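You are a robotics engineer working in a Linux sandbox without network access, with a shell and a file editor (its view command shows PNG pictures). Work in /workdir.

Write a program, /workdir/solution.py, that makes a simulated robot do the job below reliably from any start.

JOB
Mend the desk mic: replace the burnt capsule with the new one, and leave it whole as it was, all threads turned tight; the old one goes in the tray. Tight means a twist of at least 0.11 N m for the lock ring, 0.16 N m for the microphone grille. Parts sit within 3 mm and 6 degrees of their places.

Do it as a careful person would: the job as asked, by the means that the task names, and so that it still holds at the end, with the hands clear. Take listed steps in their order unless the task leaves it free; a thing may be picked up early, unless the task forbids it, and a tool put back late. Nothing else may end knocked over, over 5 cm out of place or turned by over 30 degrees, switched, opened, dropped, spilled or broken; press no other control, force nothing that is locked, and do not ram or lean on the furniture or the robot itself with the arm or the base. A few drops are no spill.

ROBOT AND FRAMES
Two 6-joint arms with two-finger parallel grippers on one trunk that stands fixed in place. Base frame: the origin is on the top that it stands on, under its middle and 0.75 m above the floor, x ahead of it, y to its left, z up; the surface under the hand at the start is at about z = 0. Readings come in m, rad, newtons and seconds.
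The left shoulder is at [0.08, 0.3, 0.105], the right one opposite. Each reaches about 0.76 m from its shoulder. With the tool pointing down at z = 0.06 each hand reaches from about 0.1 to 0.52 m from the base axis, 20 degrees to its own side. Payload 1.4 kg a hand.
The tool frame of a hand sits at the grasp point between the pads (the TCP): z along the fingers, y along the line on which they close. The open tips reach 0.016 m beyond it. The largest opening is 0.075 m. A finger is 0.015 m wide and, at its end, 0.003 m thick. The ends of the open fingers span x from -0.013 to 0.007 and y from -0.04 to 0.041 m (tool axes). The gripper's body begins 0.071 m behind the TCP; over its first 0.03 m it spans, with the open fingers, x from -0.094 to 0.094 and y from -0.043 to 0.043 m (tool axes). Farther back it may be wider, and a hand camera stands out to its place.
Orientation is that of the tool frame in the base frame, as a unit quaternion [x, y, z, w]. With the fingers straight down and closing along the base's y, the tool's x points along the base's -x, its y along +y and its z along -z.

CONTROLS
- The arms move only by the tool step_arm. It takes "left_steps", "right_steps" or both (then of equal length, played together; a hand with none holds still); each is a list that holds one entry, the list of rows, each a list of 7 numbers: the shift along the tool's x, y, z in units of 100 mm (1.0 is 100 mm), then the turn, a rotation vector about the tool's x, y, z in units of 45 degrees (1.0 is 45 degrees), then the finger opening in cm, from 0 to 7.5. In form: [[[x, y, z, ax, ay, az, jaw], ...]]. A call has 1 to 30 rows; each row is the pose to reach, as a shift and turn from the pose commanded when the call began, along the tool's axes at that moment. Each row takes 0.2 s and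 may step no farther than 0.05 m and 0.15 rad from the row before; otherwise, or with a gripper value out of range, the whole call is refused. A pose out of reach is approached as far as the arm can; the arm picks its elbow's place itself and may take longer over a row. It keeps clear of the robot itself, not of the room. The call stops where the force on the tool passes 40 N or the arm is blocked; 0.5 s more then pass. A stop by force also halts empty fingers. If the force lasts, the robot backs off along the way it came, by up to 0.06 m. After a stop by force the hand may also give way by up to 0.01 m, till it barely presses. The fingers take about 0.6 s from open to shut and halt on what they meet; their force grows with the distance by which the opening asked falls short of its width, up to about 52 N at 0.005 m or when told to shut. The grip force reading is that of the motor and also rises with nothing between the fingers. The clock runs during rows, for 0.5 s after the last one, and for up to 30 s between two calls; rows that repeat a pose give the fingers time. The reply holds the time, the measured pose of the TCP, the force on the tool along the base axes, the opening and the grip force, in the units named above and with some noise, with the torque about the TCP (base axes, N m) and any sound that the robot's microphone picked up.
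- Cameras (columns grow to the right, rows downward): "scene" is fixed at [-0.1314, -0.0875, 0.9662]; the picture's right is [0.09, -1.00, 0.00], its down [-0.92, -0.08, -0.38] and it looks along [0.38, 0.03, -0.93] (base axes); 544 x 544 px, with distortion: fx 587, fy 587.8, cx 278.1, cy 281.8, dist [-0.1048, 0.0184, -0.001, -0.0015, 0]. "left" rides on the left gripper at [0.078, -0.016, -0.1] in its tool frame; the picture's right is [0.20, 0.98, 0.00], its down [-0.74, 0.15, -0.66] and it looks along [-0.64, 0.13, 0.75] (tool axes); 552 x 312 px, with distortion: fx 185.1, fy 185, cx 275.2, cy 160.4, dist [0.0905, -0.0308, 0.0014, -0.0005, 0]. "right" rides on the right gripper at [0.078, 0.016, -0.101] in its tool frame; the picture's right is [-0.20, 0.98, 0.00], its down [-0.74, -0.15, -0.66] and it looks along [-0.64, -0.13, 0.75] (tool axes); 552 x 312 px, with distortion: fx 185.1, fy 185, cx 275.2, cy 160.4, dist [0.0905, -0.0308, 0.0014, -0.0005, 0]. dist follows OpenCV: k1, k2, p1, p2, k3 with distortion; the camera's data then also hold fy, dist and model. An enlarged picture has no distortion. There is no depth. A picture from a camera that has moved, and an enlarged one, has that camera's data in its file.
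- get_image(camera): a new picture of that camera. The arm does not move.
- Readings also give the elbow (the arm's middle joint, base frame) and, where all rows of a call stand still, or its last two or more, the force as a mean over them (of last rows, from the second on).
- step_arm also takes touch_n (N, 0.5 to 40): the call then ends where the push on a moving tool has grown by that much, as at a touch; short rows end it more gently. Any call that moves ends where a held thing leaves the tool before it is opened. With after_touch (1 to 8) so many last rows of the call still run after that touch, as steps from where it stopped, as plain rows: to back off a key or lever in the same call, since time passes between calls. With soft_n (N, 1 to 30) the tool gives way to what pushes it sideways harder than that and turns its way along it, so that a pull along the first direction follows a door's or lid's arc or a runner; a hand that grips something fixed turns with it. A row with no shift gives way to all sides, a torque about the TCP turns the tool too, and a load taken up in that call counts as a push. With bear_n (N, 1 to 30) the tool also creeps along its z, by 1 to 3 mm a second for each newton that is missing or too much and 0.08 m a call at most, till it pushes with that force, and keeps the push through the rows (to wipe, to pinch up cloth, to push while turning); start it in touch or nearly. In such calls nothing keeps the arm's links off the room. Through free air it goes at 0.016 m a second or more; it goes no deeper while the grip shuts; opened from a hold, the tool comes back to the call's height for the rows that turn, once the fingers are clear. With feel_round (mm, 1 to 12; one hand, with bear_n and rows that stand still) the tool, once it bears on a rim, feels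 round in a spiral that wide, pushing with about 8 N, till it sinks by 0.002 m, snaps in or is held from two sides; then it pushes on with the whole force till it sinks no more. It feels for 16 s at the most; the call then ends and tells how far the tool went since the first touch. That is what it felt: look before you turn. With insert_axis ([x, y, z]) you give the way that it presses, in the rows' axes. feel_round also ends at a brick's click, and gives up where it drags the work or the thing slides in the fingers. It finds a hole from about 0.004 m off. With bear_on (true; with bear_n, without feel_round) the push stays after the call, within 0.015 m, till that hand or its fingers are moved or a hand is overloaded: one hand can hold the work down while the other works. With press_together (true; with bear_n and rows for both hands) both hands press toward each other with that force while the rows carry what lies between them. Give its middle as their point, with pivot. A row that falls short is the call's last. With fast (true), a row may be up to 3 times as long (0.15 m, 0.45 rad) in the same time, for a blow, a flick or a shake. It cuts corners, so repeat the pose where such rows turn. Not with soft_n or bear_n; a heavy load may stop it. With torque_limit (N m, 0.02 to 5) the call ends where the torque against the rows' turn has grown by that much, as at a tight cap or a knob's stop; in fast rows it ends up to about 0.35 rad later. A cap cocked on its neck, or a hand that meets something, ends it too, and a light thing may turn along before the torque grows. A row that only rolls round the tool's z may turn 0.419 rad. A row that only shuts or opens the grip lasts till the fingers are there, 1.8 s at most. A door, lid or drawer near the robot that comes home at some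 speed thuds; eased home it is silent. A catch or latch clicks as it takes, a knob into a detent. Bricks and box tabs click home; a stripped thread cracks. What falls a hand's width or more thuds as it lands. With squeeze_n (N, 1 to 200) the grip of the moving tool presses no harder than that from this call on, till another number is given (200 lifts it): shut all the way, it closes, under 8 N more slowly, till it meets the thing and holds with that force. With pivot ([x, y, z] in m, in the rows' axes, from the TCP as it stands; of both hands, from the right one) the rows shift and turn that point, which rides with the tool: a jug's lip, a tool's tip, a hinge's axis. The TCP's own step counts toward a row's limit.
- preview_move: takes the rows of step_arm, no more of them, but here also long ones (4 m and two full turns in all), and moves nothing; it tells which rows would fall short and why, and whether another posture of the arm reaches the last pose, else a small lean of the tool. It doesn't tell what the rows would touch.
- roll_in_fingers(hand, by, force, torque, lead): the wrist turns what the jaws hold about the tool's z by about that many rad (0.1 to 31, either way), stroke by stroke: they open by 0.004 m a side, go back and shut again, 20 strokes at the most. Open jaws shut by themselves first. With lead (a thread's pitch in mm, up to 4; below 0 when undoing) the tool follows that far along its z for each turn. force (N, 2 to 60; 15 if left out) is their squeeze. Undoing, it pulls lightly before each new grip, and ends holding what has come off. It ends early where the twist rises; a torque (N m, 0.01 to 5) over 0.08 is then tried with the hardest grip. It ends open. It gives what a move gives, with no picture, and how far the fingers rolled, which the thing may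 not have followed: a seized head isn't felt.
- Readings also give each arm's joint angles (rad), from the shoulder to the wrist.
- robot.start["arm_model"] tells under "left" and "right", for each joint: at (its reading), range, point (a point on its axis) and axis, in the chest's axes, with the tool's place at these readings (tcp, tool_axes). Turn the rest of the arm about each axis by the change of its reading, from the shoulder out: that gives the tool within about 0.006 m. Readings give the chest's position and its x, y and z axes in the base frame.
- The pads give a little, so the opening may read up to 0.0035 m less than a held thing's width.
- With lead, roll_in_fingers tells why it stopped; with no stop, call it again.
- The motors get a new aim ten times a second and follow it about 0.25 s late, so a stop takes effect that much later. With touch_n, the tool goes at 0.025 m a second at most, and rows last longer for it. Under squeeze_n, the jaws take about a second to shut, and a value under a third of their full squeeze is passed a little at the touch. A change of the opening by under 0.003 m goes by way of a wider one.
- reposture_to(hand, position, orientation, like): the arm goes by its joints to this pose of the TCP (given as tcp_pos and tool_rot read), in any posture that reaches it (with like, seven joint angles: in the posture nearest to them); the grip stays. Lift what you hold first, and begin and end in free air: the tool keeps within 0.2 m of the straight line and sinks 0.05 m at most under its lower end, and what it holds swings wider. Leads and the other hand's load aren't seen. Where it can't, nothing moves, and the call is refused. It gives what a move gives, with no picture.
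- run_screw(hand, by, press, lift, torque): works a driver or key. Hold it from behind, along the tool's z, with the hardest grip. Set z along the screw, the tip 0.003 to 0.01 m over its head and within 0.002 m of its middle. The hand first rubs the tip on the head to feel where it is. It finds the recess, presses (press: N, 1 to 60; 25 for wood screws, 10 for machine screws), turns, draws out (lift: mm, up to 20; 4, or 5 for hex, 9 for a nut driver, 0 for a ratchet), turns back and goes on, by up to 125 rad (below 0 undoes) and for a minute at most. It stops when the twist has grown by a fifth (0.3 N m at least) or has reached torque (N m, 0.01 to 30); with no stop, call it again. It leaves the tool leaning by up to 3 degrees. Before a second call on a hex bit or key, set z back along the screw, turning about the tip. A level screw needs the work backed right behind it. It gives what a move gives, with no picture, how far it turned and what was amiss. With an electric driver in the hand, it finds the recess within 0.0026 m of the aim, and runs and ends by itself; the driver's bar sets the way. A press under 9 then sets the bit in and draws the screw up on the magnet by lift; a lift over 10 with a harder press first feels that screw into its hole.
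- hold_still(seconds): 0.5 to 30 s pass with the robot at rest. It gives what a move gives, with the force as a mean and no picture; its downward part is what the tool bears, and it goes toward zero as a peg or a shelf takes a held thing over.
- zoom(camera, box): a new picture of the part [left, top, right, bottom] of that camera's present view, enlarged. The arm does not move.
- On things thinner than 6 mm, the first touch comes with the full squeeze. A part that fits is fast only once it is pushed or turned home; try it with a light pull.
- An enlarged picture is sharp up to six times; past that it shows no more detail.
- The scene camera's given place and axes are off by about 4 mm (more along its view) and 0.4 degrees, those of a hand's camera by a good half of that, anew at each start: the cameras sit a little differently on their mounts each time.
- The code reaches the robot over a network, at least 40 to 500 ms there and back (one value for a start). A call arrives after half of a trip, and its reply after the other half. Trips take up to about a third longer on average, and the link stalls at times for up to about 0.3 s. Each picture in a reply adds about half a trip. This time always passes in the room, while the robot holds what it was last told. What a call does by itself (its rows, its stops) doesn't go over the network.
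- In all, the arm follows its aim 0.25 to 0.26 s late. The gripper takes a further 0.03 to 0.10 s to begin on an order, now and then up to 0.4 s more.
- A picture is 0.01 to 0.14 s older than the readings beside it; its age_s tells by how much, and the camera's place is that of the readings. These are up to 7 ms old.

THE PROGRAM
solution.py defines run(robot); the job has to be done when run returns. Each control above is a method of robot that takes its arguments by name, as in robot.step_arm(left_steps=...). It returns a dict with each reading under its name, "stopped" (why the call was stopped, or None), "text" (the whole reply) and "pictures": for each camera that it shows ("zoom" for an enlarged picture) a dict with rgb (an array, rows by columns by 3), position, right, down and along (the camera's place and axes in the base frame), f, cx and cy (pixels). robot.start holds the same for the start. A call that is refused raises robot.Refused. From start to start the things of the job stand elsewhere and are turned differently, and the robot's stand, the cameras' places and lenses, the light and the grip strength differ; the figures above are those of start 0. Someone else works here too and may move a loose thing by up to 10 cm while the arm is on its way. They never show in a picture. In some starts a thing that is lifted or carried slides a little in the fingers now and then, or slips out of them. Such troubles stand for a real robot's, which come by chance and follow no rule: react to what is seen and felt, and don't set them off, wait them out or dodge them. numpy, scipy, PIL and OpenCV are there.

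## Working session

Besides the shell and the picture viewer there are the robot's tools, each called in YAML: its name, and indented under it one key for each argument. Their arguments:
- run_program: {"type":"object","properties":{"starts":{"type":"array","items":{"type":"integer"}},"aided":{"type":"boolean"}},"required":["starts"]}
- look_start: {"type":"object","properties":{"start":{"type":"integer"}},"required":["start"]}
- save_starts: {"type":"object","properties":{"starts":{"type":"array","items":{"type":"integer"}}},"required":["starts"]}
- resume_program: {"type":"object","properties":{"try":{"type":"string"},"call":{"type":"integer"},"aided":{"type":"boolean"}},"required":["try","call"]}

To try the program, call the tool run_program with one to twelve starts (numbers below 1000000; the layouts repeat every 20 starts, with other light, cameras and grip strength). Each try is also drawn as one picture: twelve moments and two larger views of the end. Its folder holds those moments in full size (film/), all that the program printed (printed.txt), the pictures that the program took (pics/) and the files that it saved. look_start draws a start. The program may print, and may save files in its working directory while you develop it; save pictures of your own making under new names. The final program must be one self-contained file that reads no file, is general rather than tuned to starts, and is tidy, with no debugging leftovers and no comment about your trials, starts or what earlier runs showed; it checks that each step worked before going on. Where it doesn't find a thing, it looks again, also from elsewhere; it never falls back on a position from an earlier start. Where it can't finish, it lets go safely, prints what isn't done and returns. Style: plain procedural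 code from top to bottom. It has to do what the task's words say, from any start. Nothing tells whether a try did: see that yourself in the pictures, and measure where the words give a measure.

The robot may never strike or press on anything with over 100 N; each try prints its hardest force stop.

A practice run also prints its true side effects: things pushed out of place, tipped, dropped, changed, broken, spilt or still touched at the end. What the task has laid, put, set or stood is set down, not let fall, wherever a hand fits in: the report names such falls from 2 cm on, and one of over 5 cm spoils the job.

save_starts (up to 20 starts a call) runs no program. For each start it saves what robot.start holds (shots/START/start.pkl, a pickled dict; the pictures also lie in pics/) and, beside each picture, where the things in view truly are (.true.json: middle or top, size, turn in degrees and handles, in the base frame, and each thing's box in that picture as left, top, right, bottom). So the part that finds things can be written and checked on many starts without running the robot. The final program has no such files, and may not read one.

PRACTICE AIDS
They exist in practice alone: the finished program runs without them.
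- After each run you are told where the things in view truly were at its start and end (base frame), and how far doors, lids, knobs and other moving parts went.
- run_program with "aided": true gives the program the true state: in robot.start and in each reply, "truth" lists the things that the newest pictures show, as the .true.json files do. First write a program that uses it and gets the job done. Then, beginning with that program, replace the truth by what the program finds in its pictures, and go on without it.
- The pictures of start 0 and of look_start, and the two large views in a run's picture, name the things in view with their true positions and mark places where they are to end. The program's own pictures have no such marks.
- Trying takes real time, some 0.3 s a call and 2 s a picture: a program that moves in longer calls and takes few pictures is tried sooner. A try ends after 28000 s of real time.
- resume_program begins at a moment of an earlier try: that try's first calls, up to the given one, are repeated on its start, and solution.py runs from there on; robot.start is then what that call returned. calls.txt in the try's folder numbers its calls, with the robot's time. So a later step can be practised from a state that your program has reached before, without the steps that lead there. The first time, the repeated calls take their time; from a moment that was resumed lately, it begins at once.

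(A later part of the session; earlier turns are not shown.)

```bash
cd /workdir && cat src/f_job.py
```

```text
# ---------------------------------------------------------------- handling the parts

def shut(part):
    """Grips a part that is between the fingers, and notes how it lies in them."""
    name = part["name"]
    jaws(0, squeeze_n=GRASP[name][2])
    if not holds(name):
        raise Trouble("the fingers missed the " + name)
    p, R = pose()
    S["held"] = body(name, R.T @ (part["foot"] - p) * [1, 0, 1],
                     unit(R.T @ part["axis"] * [1, 0, 1]))


def release(width):
    S["held"] = None
    ease()
    jaws(width)


def see_in_fingers(picture=None):
    """Locates the held part in the fingers, where it may have tipped or slid."""
    name, (p, R) = S["held"]["name"], pose()
    picture, rest = picture or close_view(hull(in_hand()), 0.015), stack(name)
    tipped = [(0, tilt) for tilt in (-0.3, -0.2, -0.1, 0.1, 0.2, 0.3)]
    slid = [(drop, 0) for drop in np.arange(-0.012, max(0.013, covered()), 0.012)]
    share = 0
    for changes, handicap in (([(0, 0)], 0), (tipped, 0.08), (slid, 0.08)):
        guesses = [shifted(in_hand(), R[:, 2] * drop, R[:, 1] * tilt, p) for drop, tilt in changes]
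        guess = slide(picture, guesses, rest, grid(R[:, 0], R[:, 2], 0.008, 0.0008), 0.0008)
        found = fit(picture, guess, rest, (0.003, 0.0004, 0.003, 0.006, 0.02, 1e-4), R)
        if found[1] - handicap >= share:
            held, share = found
        if share > 0.75:
            break
    if share < (0.3 if name == "grille" else 0.4):
        raise Trouble("the %s is not to be seen in the fingers" % name)
    S["held"] = body(name, R.T @ (held[0]["foot"] - p), R.T @ held[0]["axis"])


def covered():
    """How much of the held part's height lies between the fingers."""
    return height(S["held"]["name"]) + TIP - overhang()


def held_well():
    name = S["held"]["name"]
    return overhang() - GRASP[name][0] < 0.6 * covered() and S["held"]["axis"][2] < -0.98


def see_held():
    """Locates the held part and the mic in one picture.
    Gives the part's height over its seat and its distance from the mic's axis."""
    name = S["held"]["name"]
    picture = close_view(hull(stack(name) + in_hand()), 0.005)
    see_in_fingers(picture)
    if not see_mic(name, picture=picture):
        raise Trouble("the mic has moved")
    return from_seat(in_hand()[0])


def from_seat(part):
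    offset, axis = part["foot"] - on_mic(part["name"])["foot"], S["mic"]["axis"]
    return offset @ axis, np.linalg.norm(np.cross(offset, axis))


def grip_on_mic(name, lift, yaw):
    """Closes the fingers, which are already round it, on a part of the mic."""
    for _ in range(3):
        settle(*aim(on_mic(name, lift), yaw), within=0.0012)
        if not see_mic(name):
            raise Trouble("the mic has moved")
        if np.linalg.norm(pose()[0] - aim(on_mic(name, lift), yaw)[0]) < 0.002:
            break
    shut(on_mic(name, lift))


def reach_round(name, side):
    """Lowers the open fingers round a part on the mic. Gives the hand's yaw."""
    jaws(opening(name))
    find_mic(side)
    yaw = azimuth(S["mic"]["foot"]) + side
    settle(*aim(on_mic(name, top(stack()) + TIP + 0.008 - aim(on_mic(name), yaw)[0][2]), yaw))
    if lower(*aim(on_mic(name), yaw)):
        raise Trouble("the fingers met something over the " + name)
    return yaw


def stroke(name, lift, sweep, press, step, **options):
    """Turns the held part by sweep degrees along its thread, pushing down with press (N).
    Gives the angle that it went and whether it was stopped."""
    first = heading()
    turns = np.r_[0, np.linspace(0, sweep, int(abs(sweep) / step) + 2)]
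    stopped = follow([aim(on_mic(name, lift + PITCH * t / 360), first + t) for t in turns],
                     press, **options)
    return (heading() - first - sweep / 2 + 180) % 360 - 180 + sweep / 2, bool(stopped)


def take_anew(name, lift, yaw):
    """Lets go of a threaded part, turns the hand round it to yaw and grips it again."""
    release(GRASP[name][1] + 0.016)
    move(*aim(on_mic(name, lift), yaw), fast=True)
    grip_on_mic(name, lift, yaw)


def unscrew(name, yaw):
    """Turns the held part till it lifts off its thread."""
    turned = lift = 0
    for _ in range(12):
        turned += stroke(name, lift, 2 * SWING, 3 if turned else 10, 15, fast=True)[0]
        lift = THREAD * min(1, turned / TURNS)
        if turned > TURNS + 90:
            move(*aim(on_mic(name, THREAD + 0.009), heading()), step=0.003)
            if see_held()[0] > THREAD + 0.0025:
                return
            lower(*aim(on_mic(name), heading()), THREAD + 0.002)
        take_anew(name, lift, yaw)
    raise Trouble("the %s does not come off" % name)


def take_off(name):
    yaw = reach_round(name, -SWING if name in TIGHT else 0)
    grip_on_mic(name, 0, yaw)
    if name in TIGHT:
        unscrew(name, yaw)
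    S["stack"].remove(name)
    clear = top(stack()) + 0.008 - on_mic(name)["foot"][2]
    for _ in range(3):
        move(*aim(on_mic(name, clear), heading()), step=0.005)
        if see_held()[0] > clear - 0.006:
            return
    raise Trouble("the %s does not come off" % name)


def pick_up(name):
    jaws(opening(name))
    yaw = find_part(name)
    part = S["loose"][name]
    p, R = aim(part, yaw)
    settle(np.r_[p[:2], top([part]) + TIP + 0.01], R, within=0.002)
    found = locate([body(name, part["foot"])], stack() + loose(name))
    if not found or lower(*aim(found[0], yaw)):
        raise Trouble("the %s is not where it was" % name)
    settle(*aim(found[0], yaw), within=0.0012)
    shut(found[0])
    del S["loose"][name]
    travel(*pose())
    see_in_fingers()
    if not held_well():
        raise Trouble("the %s has slid in the fingers" % name)


def set_down(part, yaw):
    """Stands the held part at this place, and looks whether it stands there."""
    name = part["name"]
    travel(*aim(part, yaw))
    see_in_fingers()
    for above in (0.045, 0.025):
        move(*aim(shifted([part], above * UP)[0], yaw))
    lower(*aim(shifted([part], -0.016 * UP)[0], yaw), 0.02)
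    placed = in_hand()[0]
    if placed["foot"][2] > part["foot"][2] + 0.014:
        raise Trouble("the %s could not be set down" % name)
    release(opening(name))
    S["loose"][name] = body(name, np.r_[placed["foot"][:2], part["foot"][2] + 0.001])
    p, R = pose()
    move(np.r_[p[:2], top([placed]) + TIP + 0.012], step=0.008)
    found = locate([S["loose"][name]], stack() + loose(name))
    if not found:
        raise Trouble("the %s does not stand" % name)
    S["loose"][name] = found[0]


def put_in_tray():
    name = S["held"]["name"]
    over_mic(-10)
    tray = find_tray()
    for _ in range(3):
        place = body(name, tray - 0.012 * unit(np.r_[(tray - S["model"]["right"]["point"][0])[:2], 0]))
        travel(*aim(place, azimuth(tray)))
        last, tray = tray, find_tray()
        if np.linalg.norm(tray - last) < 0.025:
            return set_down(body(name, place["foot"] + tray - last), azimuth(tray))
    raise Trouble("the tray does not stay in one place")


def line_up(name, lift, yaw):
    """Brings the held part onto the mic's axis, lift above its seat."""
    for above in (0.006, 0.004, 0.002, 0, 0, 0):
        move(*aim(on_mic(name, lift + above), yaw), step=0.008, lead=0.75)
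        if see_held()[1] < PLAY[name] and above < 0.005:
            return


def put_on(name):
    """Lowers the held part onto the mic, as far as it goes without turning."""
    side = SWING if name in TIGHT else 0
    find_mic(side)
    yaw, rest = azimuth(S["mic"]["foot"]) + side, THREAD * (name in TIGHT)
    see_held()
    for _ in range(3):
        line_up(name, top(stack()) + 0.004 - on_mic(name)["foot"][2], yaw)
        if name == "lock ring" and not lower(*aim(on_mic(name, RING_LIP + 0.006), yaw)):
            line_up(name, RING_LIP, yaw)
        lower(*aim(on_mic(name, rest - 0.008), yaw), 0.009)
        if see_held()[0] < rest + 0.0025:
            S["stack"].append(name)
            return
    raise Trouble("the %s does not go on" % name)


def screw_home(name):
    """Turns the held part down its thread, in short strokes at the end, till the twist is well
    over what is asked: the wrist's friction is part of what is read. The push keeps the mic from
    turning along."""
    yaw, turned, left, twists = azimuth(S["mic"]["foot"]) + SWING, 0, 2 * SWING, []
    while len(twists) < 3 or np.mean(twists[-3:]) < TIGHT[name] + 0.13:
        lift = THREAD * max(0, 1 - turned / TURNS)
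        if turned > TURNS + 500 or len(twists) > 12:
            raise Trouble("the %s does not get tight" % name)
        if left < 6:
            take_anew(name, lift, yaw)
            left = 2 * SWING
        if twists or turned > TURNS - 30:
            went, stopped = stroke(name, lift, -7, max(8, 4 + 1.5 * len(twists)), 4)
        else:
            went, stopped = stroke(name, lift, -min(left, TURNS - 15 - turned), 7, 8.4,
                                   torque_limit=0.15)
        turned, left, twist = turned - went, left + went, S["reading"]["right_torque"][2]
        twists = twists + [twist] if stopped or twist > 0.13 else []
    if turned < TURNS - 300:
        raise Trouble("the %s jams on its thread" % name)


def seat_error(name):
    """Lets go, draws the hand back and gives how far a part on the mic is from its seat."""
    release(opening(name))
    over_mic(heading())
    found = see_mic(name) and locate([on_mic(name)], stack(name), reach=0.004)
    return from_seat(found[0]) if found else (np.inf, np.inf)


# ---------------------------------------------------------------- the job

def begin(robot):
    start = robot.start
    S.update(robot=robot, reading=start, model=start["arm_model"], lens=start["pictures"]["right"],
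             chest=np.array(start["chest position"]), zero=np.zeros(6), lag=np.zeros(6),
             jaw={"right": 7.5, "left": 7.5}, held=None, floor=0.005, far=0.36, loose={},
             stack=["mic", "burnt capsule", "lock ring", "liner", "grille", "windscreen"])
    p, R = pose()
    S["mount"] = {"position": R.T @ (S["lens"]["position"] - p),
                  **{k: R.T @ S["lens"][k] for k in AXES}}
    S["mic"] = body("mic", (0, 0, S["floor"]))


def clear_left():
    """Draws the left arm in and swings it aside, out of the right arm's way to the tray."""
    aims = [joints("left")]
    p, R, _ = forward(aims[0], "left")
    base, swing = np.array(S["model"]["left"]["point"][0]) * [1, 1, 0], turn(UP * np.radians(55))
    for pose_ in ((p + [-0.04, 0, 0.035], R), (base + swing @ [0.27, 0, 0.16], down(55))):
        aims.append(solve(*pose_, aims[-1], TIP, "left"))
    if play(aims, "left"):
        raise Trouble("the left arm is blocked")


def level():
    """Measures the errors of the wrist's joints: from whichever side the hand looks at it,
    the mic stands upright and in one place."""
    def errors(x):
        rows = [x[:3] / 0.06]
        for q, point, axis in views:
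            p, R, _ = forward(q + np.r_[0, 0, 0, x[:3]])
            rows += [(p + R @ point - x[3:]) / 0.0006, (R @ axis)[:2] / 0.004]
        return np.concatenate(rows)

    views, measured = [], measure_mount()
    S["mic"] = spot(S["robot"].start["pictures"]["scene"], stack(), [])[1][0]
    for side in (0, 55, SWING, -55, -SWING):
        before = S["mic"]["foot"]
        if not measured:
            over_mic(azimuth(before) + side, 0.012)
            measured = measure_mount()
        find_mic(side, 0.004 if views else 0.014, (0,) if views else (0, -0.07, 0.07))
        if np.linalg.norm(S["mic"]["foot"] - before) > 0.012:
            views.clear()
        (p, R), axis = pose(), S["mic"]["axis"]
        point = S["mic"]["foot"] + 0.1 * axis
        views.append((joints(), R.T @ (point - p), R.T @ axis))
        x = least_squares(errors, np.r_[S["zero"][3:], point], loss="soft_l1", x_scale=0.01).x
        S["zero"][3:], S["mic"], S["floor"] = x[:3], body("mic", x[3:] - 0.1 * UP), x[5] - 0.1


def survey():
    """Notes the far edge of the board and the place of the new capsule."""
    over_mic(-10)
    picture = wide_view()
    bare = bare_board(picture)
    if bare.sum() < 500:
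        raise Trouble("the board is not to be seen")
    S["far"] = np.percentile(plane()[bare][:, 0], 99) + 0.008
    score, found = spot(picture, [body("capsule", (0, 0, 0))], stack())
    if score > 0.4:
        S["loose"]["capsule"] = found[0]


def remove(name):
    if name in S["stack"]:
        take_off(name)
    if name == "burnt capsule":
        if not S["held"]:
            pick_up(name)
        put_in_tray()
    elif S["held"]:
        set_down(*free_spot(name))
    else:
        find_part(name)


def refit(name):
    if name in S["stack"]:
        take_off(name)
    if S["held"] and not held_well():
        set_down(*free_spot(name))
    if not S["held"]:
        pick_up(name)
    put_on(name)
    if name in TIGHT:
        screw_home(name)
    high, aside = seat_error(name)
    if abs(high) > 0.0025 or aside > 0.003:
        raise Trouble("the %s is not home" % name)


def recover(name):
    """Gets the hand clear after a step has failed and looks whether the part is on the mic."""
    if S["held"] and holds(name) and name not in S["stack"]:
        move(pose()[0] + 0.02 * UP)
        travel(*pose())
        return see_in_fingers()
    release(opening(name))
    S["stack"] = [other for other in S["stack"] if other != name] + [name]
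    over_mic(azimuth(S["mic"]["foot"]), 0.01)
    if not (see_mic(name, reach=0.016) and locate([on_mic(name)], stack(name))):
        S["stack"].remove(name)


def attempt(step, name):
    for tries_left in (3, 2, 1, 0):
        try:
            if tries_left < 3:
                recover(name)
            return step(name)
        except Trouble as trouble:
            if not tries_left:
                raise
            print("Trying again, since", trouble)


STEPS = ([(remove, name) for name in ("windscreen", "grille", "liner", "lock ring", "burnt capsule")]
         + [(refit, name) for name in ("capsule", "lock ring", "liner", "grille", "windscreen")])


def run(robot):
    begin(robot)
    clear_left()
    level()
    survey()
    for step, name in STEPS:
        attempt(step, name)
    travel(np.array([0.28, -0.32, 0.18]), down(0))
```

```bash
cd /workdir && cat dev/harness.py dev/build.py; ls dev runs | head -150
```

```text
# ================================================================ dev harness
import pickle, builtins, traceback, time as _time, functools
np.set_printoptions(precision=1, suppress=True, linewidth=200)
_LOG = open("log.txt", "w")
D = {"n": 0, "depth": 0, "truth": {}, "fits": 0}
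_TN = {'desk mic': 'mic', 'burnt capsule': 'burnt', 'capsule': 'capsule', 'lock ring': 'ring', 'foam liner': 'liner',
       'microphone grille': 'grille', 'foam windscreen': 'wind', 'scrap tray': 'tray'}
def log(*a): builtins.print(" " * D["depth"] + " ".join(str(x) for x in a), file=_LOG, flush=True)
def mm(v): return np.array2string(np.array(v, float) * 1000, precision=1, suppress_small=True)
_call = call
def call(control, **arguments):
    D["n"] += 1
    try:
        reply = _call(control, **arguments)
    except Exception as e:
        D["n"] -= 1
        log("REFUSED", control, e); raise
    if control == "step_arm":
        p, R = pose()
        opts = {k: v for k, v in arguments.items() if "steps" not in k}
        extra = [l for l in reply["text"].split("\n") if not l.startswith(("left_", "right_", "time_s", "chest", "right joints", "left joints", "truth"))]
        log("#%d %.1f rows %d" % (D["n"], reply["time_s"], len(list(arguments.values())[0][0])), opts or "", mm(p), "yaw %.0f" % heading(),
            "F", reply["right_wrist_force"], "T", reply["right_torque"], "w %.1f %.0f" % (reply["right_width"] * 1000, reply["right_grip_force"]),
            " | ".join(x for x in extra if x.strip()).replace("the force on the tool changed by as much as was asked; the commanded pose now lies on the row's line, as far", "TOUCH")[:400])
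    for t in reply.get("truth") or []:
        if t["name"] in _TN:
            v = (tuple(int(round(x * 1000)) for x in t.get("centre", t.get("top"))), t.get("yaw"), t.get("tilt"), t.get("foot_top_z"))
            if D["truth"].get(t["name"]) != v:
                log("   T", _TN[t["name"]], *v); D["truth"][t["name"]] = v
    return reply
_play = play
_PL = open("play.pkl", "wb")
def play(aims, hand="right", **options):
    q0, t0, n0 = joints(hand), S["reading"]["time_s"], D["n"]
    r = _play(aims, hand, **options)
    if hand == "right":
        pickle.dump(dict(aims=np.array(aims), q0=q0, q1=joints(), t0=t0, t1=S["reading"]["time_s"], n=D["n"], stopped=r, options=options, held=bool(S["held"]),
                         pos=S["reading"]["right_tcp_pos"], rot=S["reading"]["right_tool_rot"]), _PL); _PL.flush()
    return r
_fit = fit
def fit(picture, parts, others, spread, frame=np.eye(3)):
    out, share = _fit(picture, parts, others, spread, frame)
    log("fit#%d" % D["n"], [p["name"][:5] for p in parts], "share %.2f" % share, mm(out[0]["foot"]), "axis", np.degrees(out[0]["axis"][:2]), "moved", mm(out[0]["foot"] - parts[0]["foot"]))
    D["fits"] += 1
    pickle.dump(dict(picture={k: v for k, v in picture.items() if k != "rgb"}, n=D["n"], parts=parts, others=others, spread=spread, frame=frame, out=out, share=share,
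                     held=S["held"], truth=dict(D["truth"])), open("fit%03d_%04d.pkl" % (D["fits"], D["n"]), "wb"))
    return out, share
def _short(v):
    if isinstance(v, dict) and "foot" in v: return v["name"] + mm(v["foot"])
    if isinstance(v, dict): return "{..}"
    if isinstance(v, (list, tuple)): return "(" + ", ".join(_short(x) for x in v) + ")"
    if isinstance(v, np.ndarray): return mm(v) if v.shape == (3,) else "arr"
    if isinstance(v, float): return "%.4g" % v
    return str(v)
def _wrap(name, enter=True):
    f = globals().get(name)
    if f is None: return
    def g(*a, **k):
        if enter: log(">>", name, _short(a)); D["depth"] += 1
        try: r = f(*a, **k)
        except Trouble as e:
            log("!!", name, type(e).__name__, e); raise
        finally: D["depth"] -= enter
        if r is not None: log("<<", name, _short(r), *([mm(S["held"]["foot"]), np.degrees(S["held"]["axis"][:2])] if name == "see_held" else []))
        if name == "see_in_fingers" and not a: log("<< see_in_fingers", mm(S["held"]["foot"]), np.degrees(S["held"]["axis"][:2]))
        return r
    g.__name__ = name
    globals()[name] = g
for _n in "level survey take_off pick_up set_down put_in_tray put_on screw_home unscrew line_up recover stand_up".split(): _wrap(_n)
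for _n in "see_in_fingers see_held stroke seat_error free_spot spot spot_tray measure_mount".split(): _wrap(_n, False)
def checkpoint(tag):
    state = {k: v for k, v in S.items() if k != "robot"}
    state["reading"] = {k: v for k, v in state["reading"].items() if k != "pictures"}
    state["lens"] = dict(state["lens"], rgb=state["lens"]["rgb"].shape)
    pickle.dump((state, D["n"]), open("ck_%s_%04d.pkl" % (tag, D["n"]), "wb"))
    log("== checkpoint", tag, D["n"], "zero", np.degrees(S["zero"][3:]), "mount", mm(S["mount"]["position"]), "far %.3f floor %.4f" % (S["far"], S["floor"]))
def restore(robot, blob):
    state, D["n"] = pickle.loads(blob)
    state["lens"]["rgb"] = np.zeros(state["lens"]["rgb"], np.uint8)
    S.update(state, robot=robot)
    if "right_width" in robot.start: S["reading"] = robot.start
def _step(i, f):
    def g(name):
        checkpoint("%02d" % i); log(">>>>", f.__name__, name); return f(name)
    g.__name__ = f.__name__
    return g
STEPS = [(_step(i, f), name) for i, (f, name) in enumerate(STEPS)]
_run = run
def run(robot):
    try:
        if RESUME:
            restore(robot, RESUME); resumed(robot)
        else:
            if LAST is not None: del STEPS[LAST + 1:]
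            _run(robot)
        checkpoint("end")
    except Exception:
        log(traceback.format_exc()); builtins.print(traceback.format_exc()[-300:])
        checkpoint("fail")
def print(*a): log("PRINT", *a); builtins.print(*a)
def resumed(robot):
    for step, name in STEPS[FIRST:None if LAST is None else LAST + 1]:
        attempt(step, name)
"""build.py [--final] [--last N] [--from ck.pkl [--first N]] [--extra file]"""
import sys, glob, os, argparse
ap=argparse.ArgumentParser(); ap.add_argument('--final',action='store_true'); ap.add_argument('--last',type=int); ap.add_argument('--ck'); ap.add_argument('--first',type=int); ap.add_argument('--extra')
a=ap.parse_args()
src='\n'.join(open(f).read() for f in sorted(glob.glob('/workdir/src/*.py')))
if not a.final:
    first=a.first
    if a.ck and first is None: first=int(os.path.basename(a.ck).split('_')[1])
    src+='\nRESUME = %r\nFIRST = %r\nLAST = %r\n'%(open(a.ck,'rb').read() if a.ck else None,first,a.last)+open('/workdir/dev/harness.py').read()
    if a.extra: src+='\n'+open(a.extra).read()
compile(src,'solution.py','exec'); open('/workdir/solution.py','w').write(src); print(len(src.splitlines()),'lines')
dev:
build.py
cal.py
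calf.py
cfit.py
cset.pkl
cset.py
dims.pkl
e1.py
e10.py
e11.py
e12.py
e2.py
e3.py
e4.py
e5.py
e6.py
e7.py
e8.py
e9.py
fit0.py
fit1.py
g1.py
g2.py
harness.py
hb.py
kin.py
lg.sh
lib0.py
lib1.py
o1.py
o2.py
o3.py
o4.py
o5.py
o6.py
o7.py
o8.py
off.py
ov.py
pl.py
pl2.py
pl3.py
po.py
q1.py
q2.py
q3.py
q4.py
sc0.png
sc12.png
sc18.png
sc6.png
sh.py
sl.py
t.png
t2.png
t3.png
tile.py
tw.py
v1.py
w1.txt
w2.txt
w3.py
wset.pkl
wset.py
wtest.py
x1.py

runs:
002_start14
003_start3
004_start10
005_start10
006_start10
006_start8
007_start10
008_start10
009_start17
010_start10
011_start10
012_start10
013_start10
014_start10
015_start0
015_start1
015_start11
015_start18
015_start19
015_start2
015_start4
015_start5
015_start6
015_start7
015_start8
015_start9
016_start0
016_start11
017_start0
017_start11
017_start2
018_start0
018_start11
018_start2
018_start5
019_start11
020_start1
020_start10
020_start12
020_start13
020_start15
020_start16
020_start3
020_start4
020_start6
020_start7
020_start8
020_start9
021_start20
021_start21
021_start22
021_start23
021_start24
021_start25
021_start26
021_start27
021_start28
021_start29
021_start30
021_start31
```

View /workdir/start0/pics/000_scene.png

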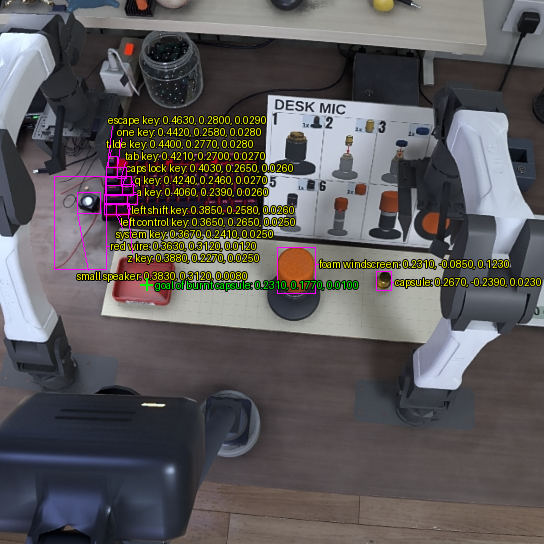

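```bash
cd /workdir && ls runs/021_start29 | grep -v -E "^(fit|ck_)" ; cat dev/lg.sh; cat dev/tw.py; python3 dev/tw.py 021 | cut -c1-220
```

```text
calls.txt
film
film.png
log.txt
pics
play.pkl
printed.txt
solution.py
#!/bin/bash
# lg.sh run pattern before after [nth]
f=/workdir/runs/$1/log.txt; n=$(grep -n -E "$2" $f | sed -n ${5:-1}p | cut -d: -f1)
sed -n "$((n-$3)),$((n+$4))p" $f | sed -E 's/along as the tool got//; s/ \(right hand\)//; s/ T \[[^]]*\]//; s/ +/ /g; s/\[ /[/g; s/\{.touch_n.: 5\}/t/; s/ rows / r/; s/stopped in row/stop/; s/ \[0\.[0-9]+, 0\.[0-9]+\]$//; s/ moved .*//' | cut -c1-${W:-150}
import re,sys,glob
for d in sorted(glob.glob('/workdir/runs/%s_start*'%sys.argv[1]),key=lambda s:int(s.split('start')[1])):
    L=open(d+'/log.txt').read().split('\n'); on=False; out=[]; mic=None
    for i,l in enumerate(L):
        if '>> screw_home' in l: on=True; out.append('\n    '+l.split('(')[1][:5]); tot=0; m0=mic
        if m:=re.search(r'T mic \([^)]*\) (\S+)',l): mic=float(m[1])
        if on and (m:=re.search(r'T \[\S+ \S+ (\S+)\] w',l)): tz=float(m[1]); fz=float(re.search(r'F \[\S+ \S+ (\S+)\]',l)[1])
        if on and (m:=re.search(r'<< stroke \((\S+), (\w+)',l)):
            tot-=float(m[1]); 
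            if tot>1040 or m[2]=='True' or tz>.12: out.append('%.0f:%.2f%s'%(tot,tz,'!' if m[2]=='True' else ''))
        if on and ('seat_error' in l or '!!' in l): on=False; out.append('Fz %.0f mic %s>%s %s'%(fz,m0,mic,l.strip()[13:32]))
    print(d.split('/')[-1],' '.join(out))
021_start20 
    lock  1064:0.19 1070:0.12 1075:0.21 1081:0.18 1087:0.34 Fz 0 mic -86.0>-87.0  (0.001394, 0.00082 
    grill 1064:0.21 1069:0.23 1074:0.25 1079:0.25 1084:0.33 1089:0.27 1095:0.31 Fz -1 mic -87.0>-88.0  (-7.514e-05, 0.000
021_start21 
    lock  659:-0.05! 1064:0.07 1070:0.22 1076:0.14 1082:0.22 1086:0.33 1091:0.34 Fz -1 mic -86.0>-87.0  (0.001047, 0.00069
021_start22 
    lock  1064:0.12 1071:0.13 1077:0.21 1083:0.27 1088:0.30 Fz -0 mic -87.0>-88.0  (0.0008112, 0.0002 
    grill 229:-0.03! 1064:0.21 1069:0.22 1075:0.28 1080:0.33 1085:0.41 Fz -1 mic -88.0>-92.0  (0.001252, 0.00083
021_start23 
    lock  1064:0.14 1071:0.16 1076:0.19 1082:0.16 1087:0.34 1091:0.44 Fz -2 mic -86.0>-91.0  (0.0009419, 0.0007 
    grill 4:0.00! 650:0.00! 1064:0.17 1070:0.18 1076:0.35 1081:0.29 1086:0.36 Fz -1 mic -91.0>-97.0  (-9.066e-06, 0.000
021_start24 
    lock  1:0.01! 1064:0.15 1069:0.18 1075:0.16 1080:0.12 1085:0.29 1089:0.23 1094:0.44 Fz -1 mic -87.0>-89.0  (0.0008741, 0.0007 
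    grill 1:-0.04! 7:-0.03! 1064:0.18 1069:0.20 1075:0.25 1079:0.32 1084:0.33 Fz 0 mic -88.0>-90.0  (-7.74e-06, 0.0002
021_start25 
    lock  1064:0.14 1070:0.12 1076:0.16 1082:0.13 1087:0.32 1091:0.33 1097:0.28 Fz -1 mic -86.0>-91.0  (0.001066, 0.00076
021_start26 
    lock  1065:0.12 1071:0.14 1077:0.18 1083:0.23 1088:0.35 Fz -0 mic -85.0>-86.0  (0.00118, 0.000768 
    grill 661:-0.04! 1064:0.19 1069:0.11 1075:0.23 1080:0.28 1085:0.32 1090:0.31 Fz -2 mic -86.0>-95.0  (-0.0001721, 0.000
021_start27 
    lock  1:-0.02! 221:-0.03! 1064:0.12 1069:0.20 1075:0.14 1080:0.17 1084:0.37 1088:0.30 Fz 0 mic -87.0>-88.0  (0.001242, 0.00059 
    grill 0:0.00! 220:-0.05! 584:-0.04! 1063:0.14 1069:0.22 1074:0.25 1079:0.29 1084:0.32 1088:0.26 1093:0.43 Fz -1 mic -88.0>-94.0  (0.0001534, 0.0005
021_start28 
    lock  16:0.01! 1064:0.14 1070:0.14 1076:0.20 1082:0.19 1087:0.20 1093:0.22 1097:0.34 Fz 0 mic -83.0>-84.0  (0.0008338, 0.0006 
    grill 2:0.00! 660:0.00! 723:-0.01! 1064:0.17 1069:0.10 1074:0.25 1080:0.29 1085:0.28 1090:0.25 1095:0.37 Fz -1 mic -84.0>-99.0  (0.0003593, 0.0004
021_start29 
    lock  1064:0.16 1069:0.21 1075:0.11 1080:0.22 1085:0.17 1091:0.21 1096:0.24 1101:0.16 1106:0.31 1111:0.36 Fz -1 mic -88.0>-109.0  (0.001168, 0.00044 
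    grill 1:0.00! 226:-0.05! 658:0.01! 1064:0.14 1070:0.22 1075:0.21 1081:0.33 1086:0.25 1090:0.32 Fz -1 mic -109.0>-112.0  (0.0001163, 0.0004
021_start30 
    lock  1:-0.05! 1064:0.15 1070:0.13 1076:0.21 1082:0.22 1087:0.45 Fz -2 mic -88.0>-89.0  (0.001393, 0.00083 
    grill 1064:0.16 1069:0.22 1075:0.29 1080:0.22 1084:0.38 Fz -2 mic -89.0>-91.0  (0.0006681, 0.0006
021_start31 
    lock  1:-0.02! 1065:0.12 1071:0.21 1077:0.25 1083:0.18 1088:0.25 1094:0.43 Fz -0 mic -85.0>-86.0  (0.001013, 0.00064 
    grill 1:-0.01! 25:-0.01! 1064:0.15 1071:0.15 1076:0.22 1082:0.22 1088:0.23 1092:0.36 1098:0.19 1103:0.28 1107:0.45 Fz 1 mic -86.0>-102.0  (-0.000984, 0.0001
```

```bash
cd /workdir && python3 dev/tw.py 020 | cut -c1-200; diff src_020/f_job.py src/f_job.py | grep -A25 "screw_home\|twists" | head -70; tail -5 runs/021_start29/printed.txt; cat runs/021_start29/calls.txt | tail -3
```

```text
020_start1 
    lock  1064:0.09 1070:0.14 1076:0.24 1081:0.14 1086:0.29 Fz -1 mic -88.0>-88.0  (0.001101, 0.00066 
    grill 0:-0.04! 224:-0.03! 883:0.03! 1064:0.17 1069:0.24 1074:0.23 1079:0.23 1083:0.41 1087:0.33 Fz -2 mic -88.0>-96.0  (-0.001463, 0.0002
020_start3 
    lock  0:-0.02! 1064:0.14 1071:0.15 1077:0.20 1082:0.31 1086:0.42 Fz -1 mic -87.0>-88.0  (0.001351, 0.00083 
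    grill 8:-0.04! 222:-0.02! 439:-0.03! 1064:0.16 1070:0.19 1075:0.22 1081:0.29 1085:0.30 Fz -1 mic -88.0>-92.0  (0.0002558, 0.0004
020_start4 
    lock  1064:0.15 1069:0.20 1075:0.25 1081:0.18 1085:0.31 Fz -1 mic -86.0>-87.0  (0.001045, 0.00067 
    grill 2:-0.02! 1064:0.18 1070:0.18 1075:0.16 1081:0.27 1087:0.31 Fz -2 mic -87.0>-88.0  (0.0005678, 0.0006
020_start6 
    lock  211:0.03! 1064:0.16 1071:0.15 1076:0.18 1082:0.16 1087:0.31 1093:0.27 Fz -0 mic -88.0>-89.0  (0.0009998, 0.0007 
    grill 166:-0.03! 442:-0.03! 1065:0.07 1071:0.12 1078:0.11 1084:0.18 1090:0.28 1095:0.24 1099:0.36 Fz -1 mic -89.0>-92.0  (-0.001178, 0.0001
020_start7 
    lock  444:-0.05! 881:0.00! 1064:0.09 1070:0.23 1076:0.20 1081:0.21 Fz -1 mic -88.0>-88.0  (0.001083, 0.00068 
    grill 1064:0.22 1069:0.22 1074:0.29 1080:0.23 1084:0.32 Fz -1 mic -88.0>-90.0  (-0.001691, 1.2e-0
020_start8 
    lock  -0:0.01! 413:-0.04! 1065:0.13 1071:0.14 1077:0.20 1083:0.18 1087:0.41 1092:0.41 Fz 1 mic -88.0>-89.0  (0.001157, 0.00065 
    grill 6:-0.01! 224:-0.04! 303:-0.03! 1046:-0.04! 1052:0.02 1058:0.05 1063:0.20 1068:0.22 1073:0.24 1078:0.29 1082:0.33 Fz 0 mic -89.0>-93.0  (-0.0005599, 0.000
020_start9 
    lock  221:-0.04! 1064:0.10 1069:0.13 1075:0.24 1080:0.18 1085:0.40 Fz 0 mic -87.0>-88.0  (0.001081, 0.00079 
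    grill 1:-0.01! 228:-0.04! 664:-0.02! 1064:0.16 1069:0.21 1075:0.23 1079:0.31 1084:0.31 Fz 1 mic -88.0>-89.0  (-0.00011, 0.00044
020_start10 
    lock  11:-0.01! 1064:0.14 1070:0.13 1075:0.25 1081:0.27 Fz 1 mic -87.0>-88.0  (0.001177, 0.00066 
    grill 1064:0.13 1069:0.23 1075:0.32 1081:0.31 Fz -1 mic -88.0>-91.0  (-0.001582, 0.0001
020_start12 
    lock  456:-0.04! 697:0.01! 1064:0.15 1070:0.10 1075:0.16 1081:0.17 1085:0.39 1089:0.39 Fz 0 mic -86.0>-88.0  (0.001158, 0.00072 
    grill 5:-0.05! 927:-0.01! 1063:0.17 1068:0.15 1073:0.26 1078:0.25 1083:0.30 Fz -1 mic -88.0>-93.0  (-0.0002341, 0.000
020_start13 
    lock  193:-0.03! 220:-0.06! 668:-0.03! 1064:0.14 1070:0.20 1076:0.18 1081:0.23 1087:0.16 1092:0.35 Fz 0 mic -88.0>-89.0  (0.001126, 0.00073 
    grill 3:-0.02! 629:-0.05! 658:0.14 880:-0.05! 892:-0.01! 1063:0.20 1068:0.19 1072:0.21 1076:0.23 1081:0.22 1085:0.48 1088:0.38 Fz -1 mic -89.0>-95.0  (-7.481e-06, 0.000
020_start15 
    lock  221:0.00! 662:-0.03! 1064:0.00! 1070:0.20 1076:0.18 1081:0.41 1087:0.35 Fz -1 mic -87.0>-88.0  (0.001084, 0.00069
020_start16 
    lock  1064:0.15 1071:0.15 1077:0.13 1082:0.19 1087:0.32 1092:0.41 Fz -0 mic -87.0>-91.0  (0.001143, 0.00064 
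    grill 1:0.06! 1064:0.18 1069:0.28 1075:0.26 Fz -0 mic -91.0>-92.0  (-0.0003765, 0.000
>     yaw, turned, left, twists = azimuth(S["mic"]["foot"]) + SWING, 0, 2 * SWING, []
>     while len(twists) < 3 or np.mean(twists[-3:]) < TIGHT[name] + 0.13:
194c219
<         if turned > TURNS + 500 or loaded > 8:
---
>         if turned > TURNS + 500 or len(twists) > 12:
199,200c224,225
<         if loaded or turned > TURNS - 30:
<             went, stopped = stroke(name, lift, -7, 7 + loaded, 4)
---
>         if twists or turned > TURNS - 30:
>             went, stopped = stroke(name, lift, -7, max(8, 4 + 1.5 * len(twists)), 4)
202c227,228
<             went, stopped = stroke(name, lift, -min(left, TURNS - 15 - turned), 7, 8.4, torque_limit=0.15)
---
>             went, stopped = stroke(name, lift, -min(left, TURNS - 15 - turned), 7, 8.4,
>                                    torque_limit=0.15)
204,205c230
<         loaded = loaded + 1 if stopped or twist > 0.13 else 0
<         tight = tight + (twist > TIGHT[name] + 0.09) if loaded else 0
---
>         twists = twists + [twist] if stopped or twist > 0.13 else []
298a324,325
>     if S["held"] and not held_well():
>         set_down(*free_spot(name))
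312c339,341
<         return travel(*pose())
---
>         move(pose()[0] + 0.02 * UP)
>         travel(*pose())
>         return see_in_fingers()
507 880.0 s zoom
508 880.6 s zoom
509 883.1 s step_arm
```

```bash
cd /workdir && W=200 dev/lg.sh 021_start29 ">> screw_home" 0 75 | tail -42
```

```text
 T ring (230, -185, 96) -163.0 0
 << stroke (-219.6, False)
 #334 579.7 r1 [234.6 -183.3 105.2] yaw -76 F [1.9, 0.6, 0.1] w 35.2 33 
 T ring (230, -186, 96) -163.0 0
 #335 580.8 r1 [235. -183.8 105.2] yaw -76 F [0.6, 0.4, 0.3] w 52.2 0 
 T ring (230, -185, 96) -163.0 0
 #336 584.6 r15 {'fast': True} [235. -181.7 108.5] yaw 143 F [0.4, 1.7, 0.8] w 52.2 0 
 #337 586.1 r4 [234. -183.5 107.5] yaw 144 F [-0.4, -1.3, 0.1] w 52.2 0 
 fit#338 ['mic', 'capsu'] share 0.82 [234.6 -184.1 4.3] axis [-0. 0.3]
 #339 588.1 r1 {'squeeze_n': 38} [234.1 -183.5 106.2] yaw 144 F [-1.1, 0.1, -0.6] w 34.9 33 
 #340 595.3 r30 {'torque_limit': 0.15} [235.7 -185.4 103.7] yaw -68 F [0.1, -0.2, 6.1] w 34.6 32 
 T ring (230, -185, 96) -15.0 0
 #341 596.2 r1 {'torque_limit': 0.15} [234.4 -184.8 103.5] yaw -75 F [1.8, 1.4, 6.9] w 34.6 32 
 T ring (230, -186, 96) -23.0 0
 << stroke (-219.5, False)
 #342 597.1 r1 [234.9 -184.1 104.1] yaw -75 F [-1.3, -1.2, 0.1] w 34.6 33 
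 T ring (230, -185, 96) -23.0 0
 #343 598.2 r1 [234.9 -184.2 104.1] yaw -75 F [0.1, -1.3, -0.2] w 51.8 0 
 #344 602.0 r15 {'fast': True} [236.5 -185.6 105.8] yaw 143 F [1.4, 0.8, 0.2] w 51.8 0 
 #345 603.5 r4 [233.1 -183.9 106.4] yaw 144 F [1.4, -0.4, -0.6] w 51.8 0 
 #346 605.0 r4 [234. -183.9 105.6] yaw 144 F [-0.5, -0.9, -0.9] w 51.8 0 
 fit#347 ['mic', 'capsu'] share 0.79 [234.6 -182.8 3.7] axis [-0.2 0.1]
 #348 607.1 r1 {'squeeze_n': 38} [234.9 -183.5 104.7] yaw 144 F [-0.9, 0.9, -0.5] w 34.9 34 
 #349 613.1 r26 {'torque_limit': 0.15} [230.4 -185.1 103.3] yaw -42 F [1.3, -0.9, 5.4] w 34.9 33 
 T capsule (224, -187, 101) 34.0 0
 T liner (205, -439, 19) -165.0 0
 T ring (224, -186, 95) 151.0 0
 T burnt (226, 67, 27) -58.0 0
 T mic (224, -186, 51) -98.0 0
 << stroke (-185.9, False)
 #350 614.6 r4 [229. -183.6 103.4] yaw -48 F [-2.2, -0.4, 5.3] w 34.9 33 
 T capsule (223, -185, 101) 31.0 0
 T ring (223, -185, 95) 146.0 0
 T mic (223, -185, 51) -100.0 0
 << stroke (-5.674, False)
 #351 616.3 r4 [229.3 -182.4 103.3] yaw -54 F [-0.1, 0.1, 7.2] w 34.9 33 
 T capsule (223, -183, 101) 29.0 0
 T liner (206, -439, 19) -165.0 0
 T ring (223, -183, 95) 140.0 0
 T burnt (227, 67, 27) -58.0 0
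 T mic (223, -183, 51) -103.0 0
 << stroke (-5.959, False)
```

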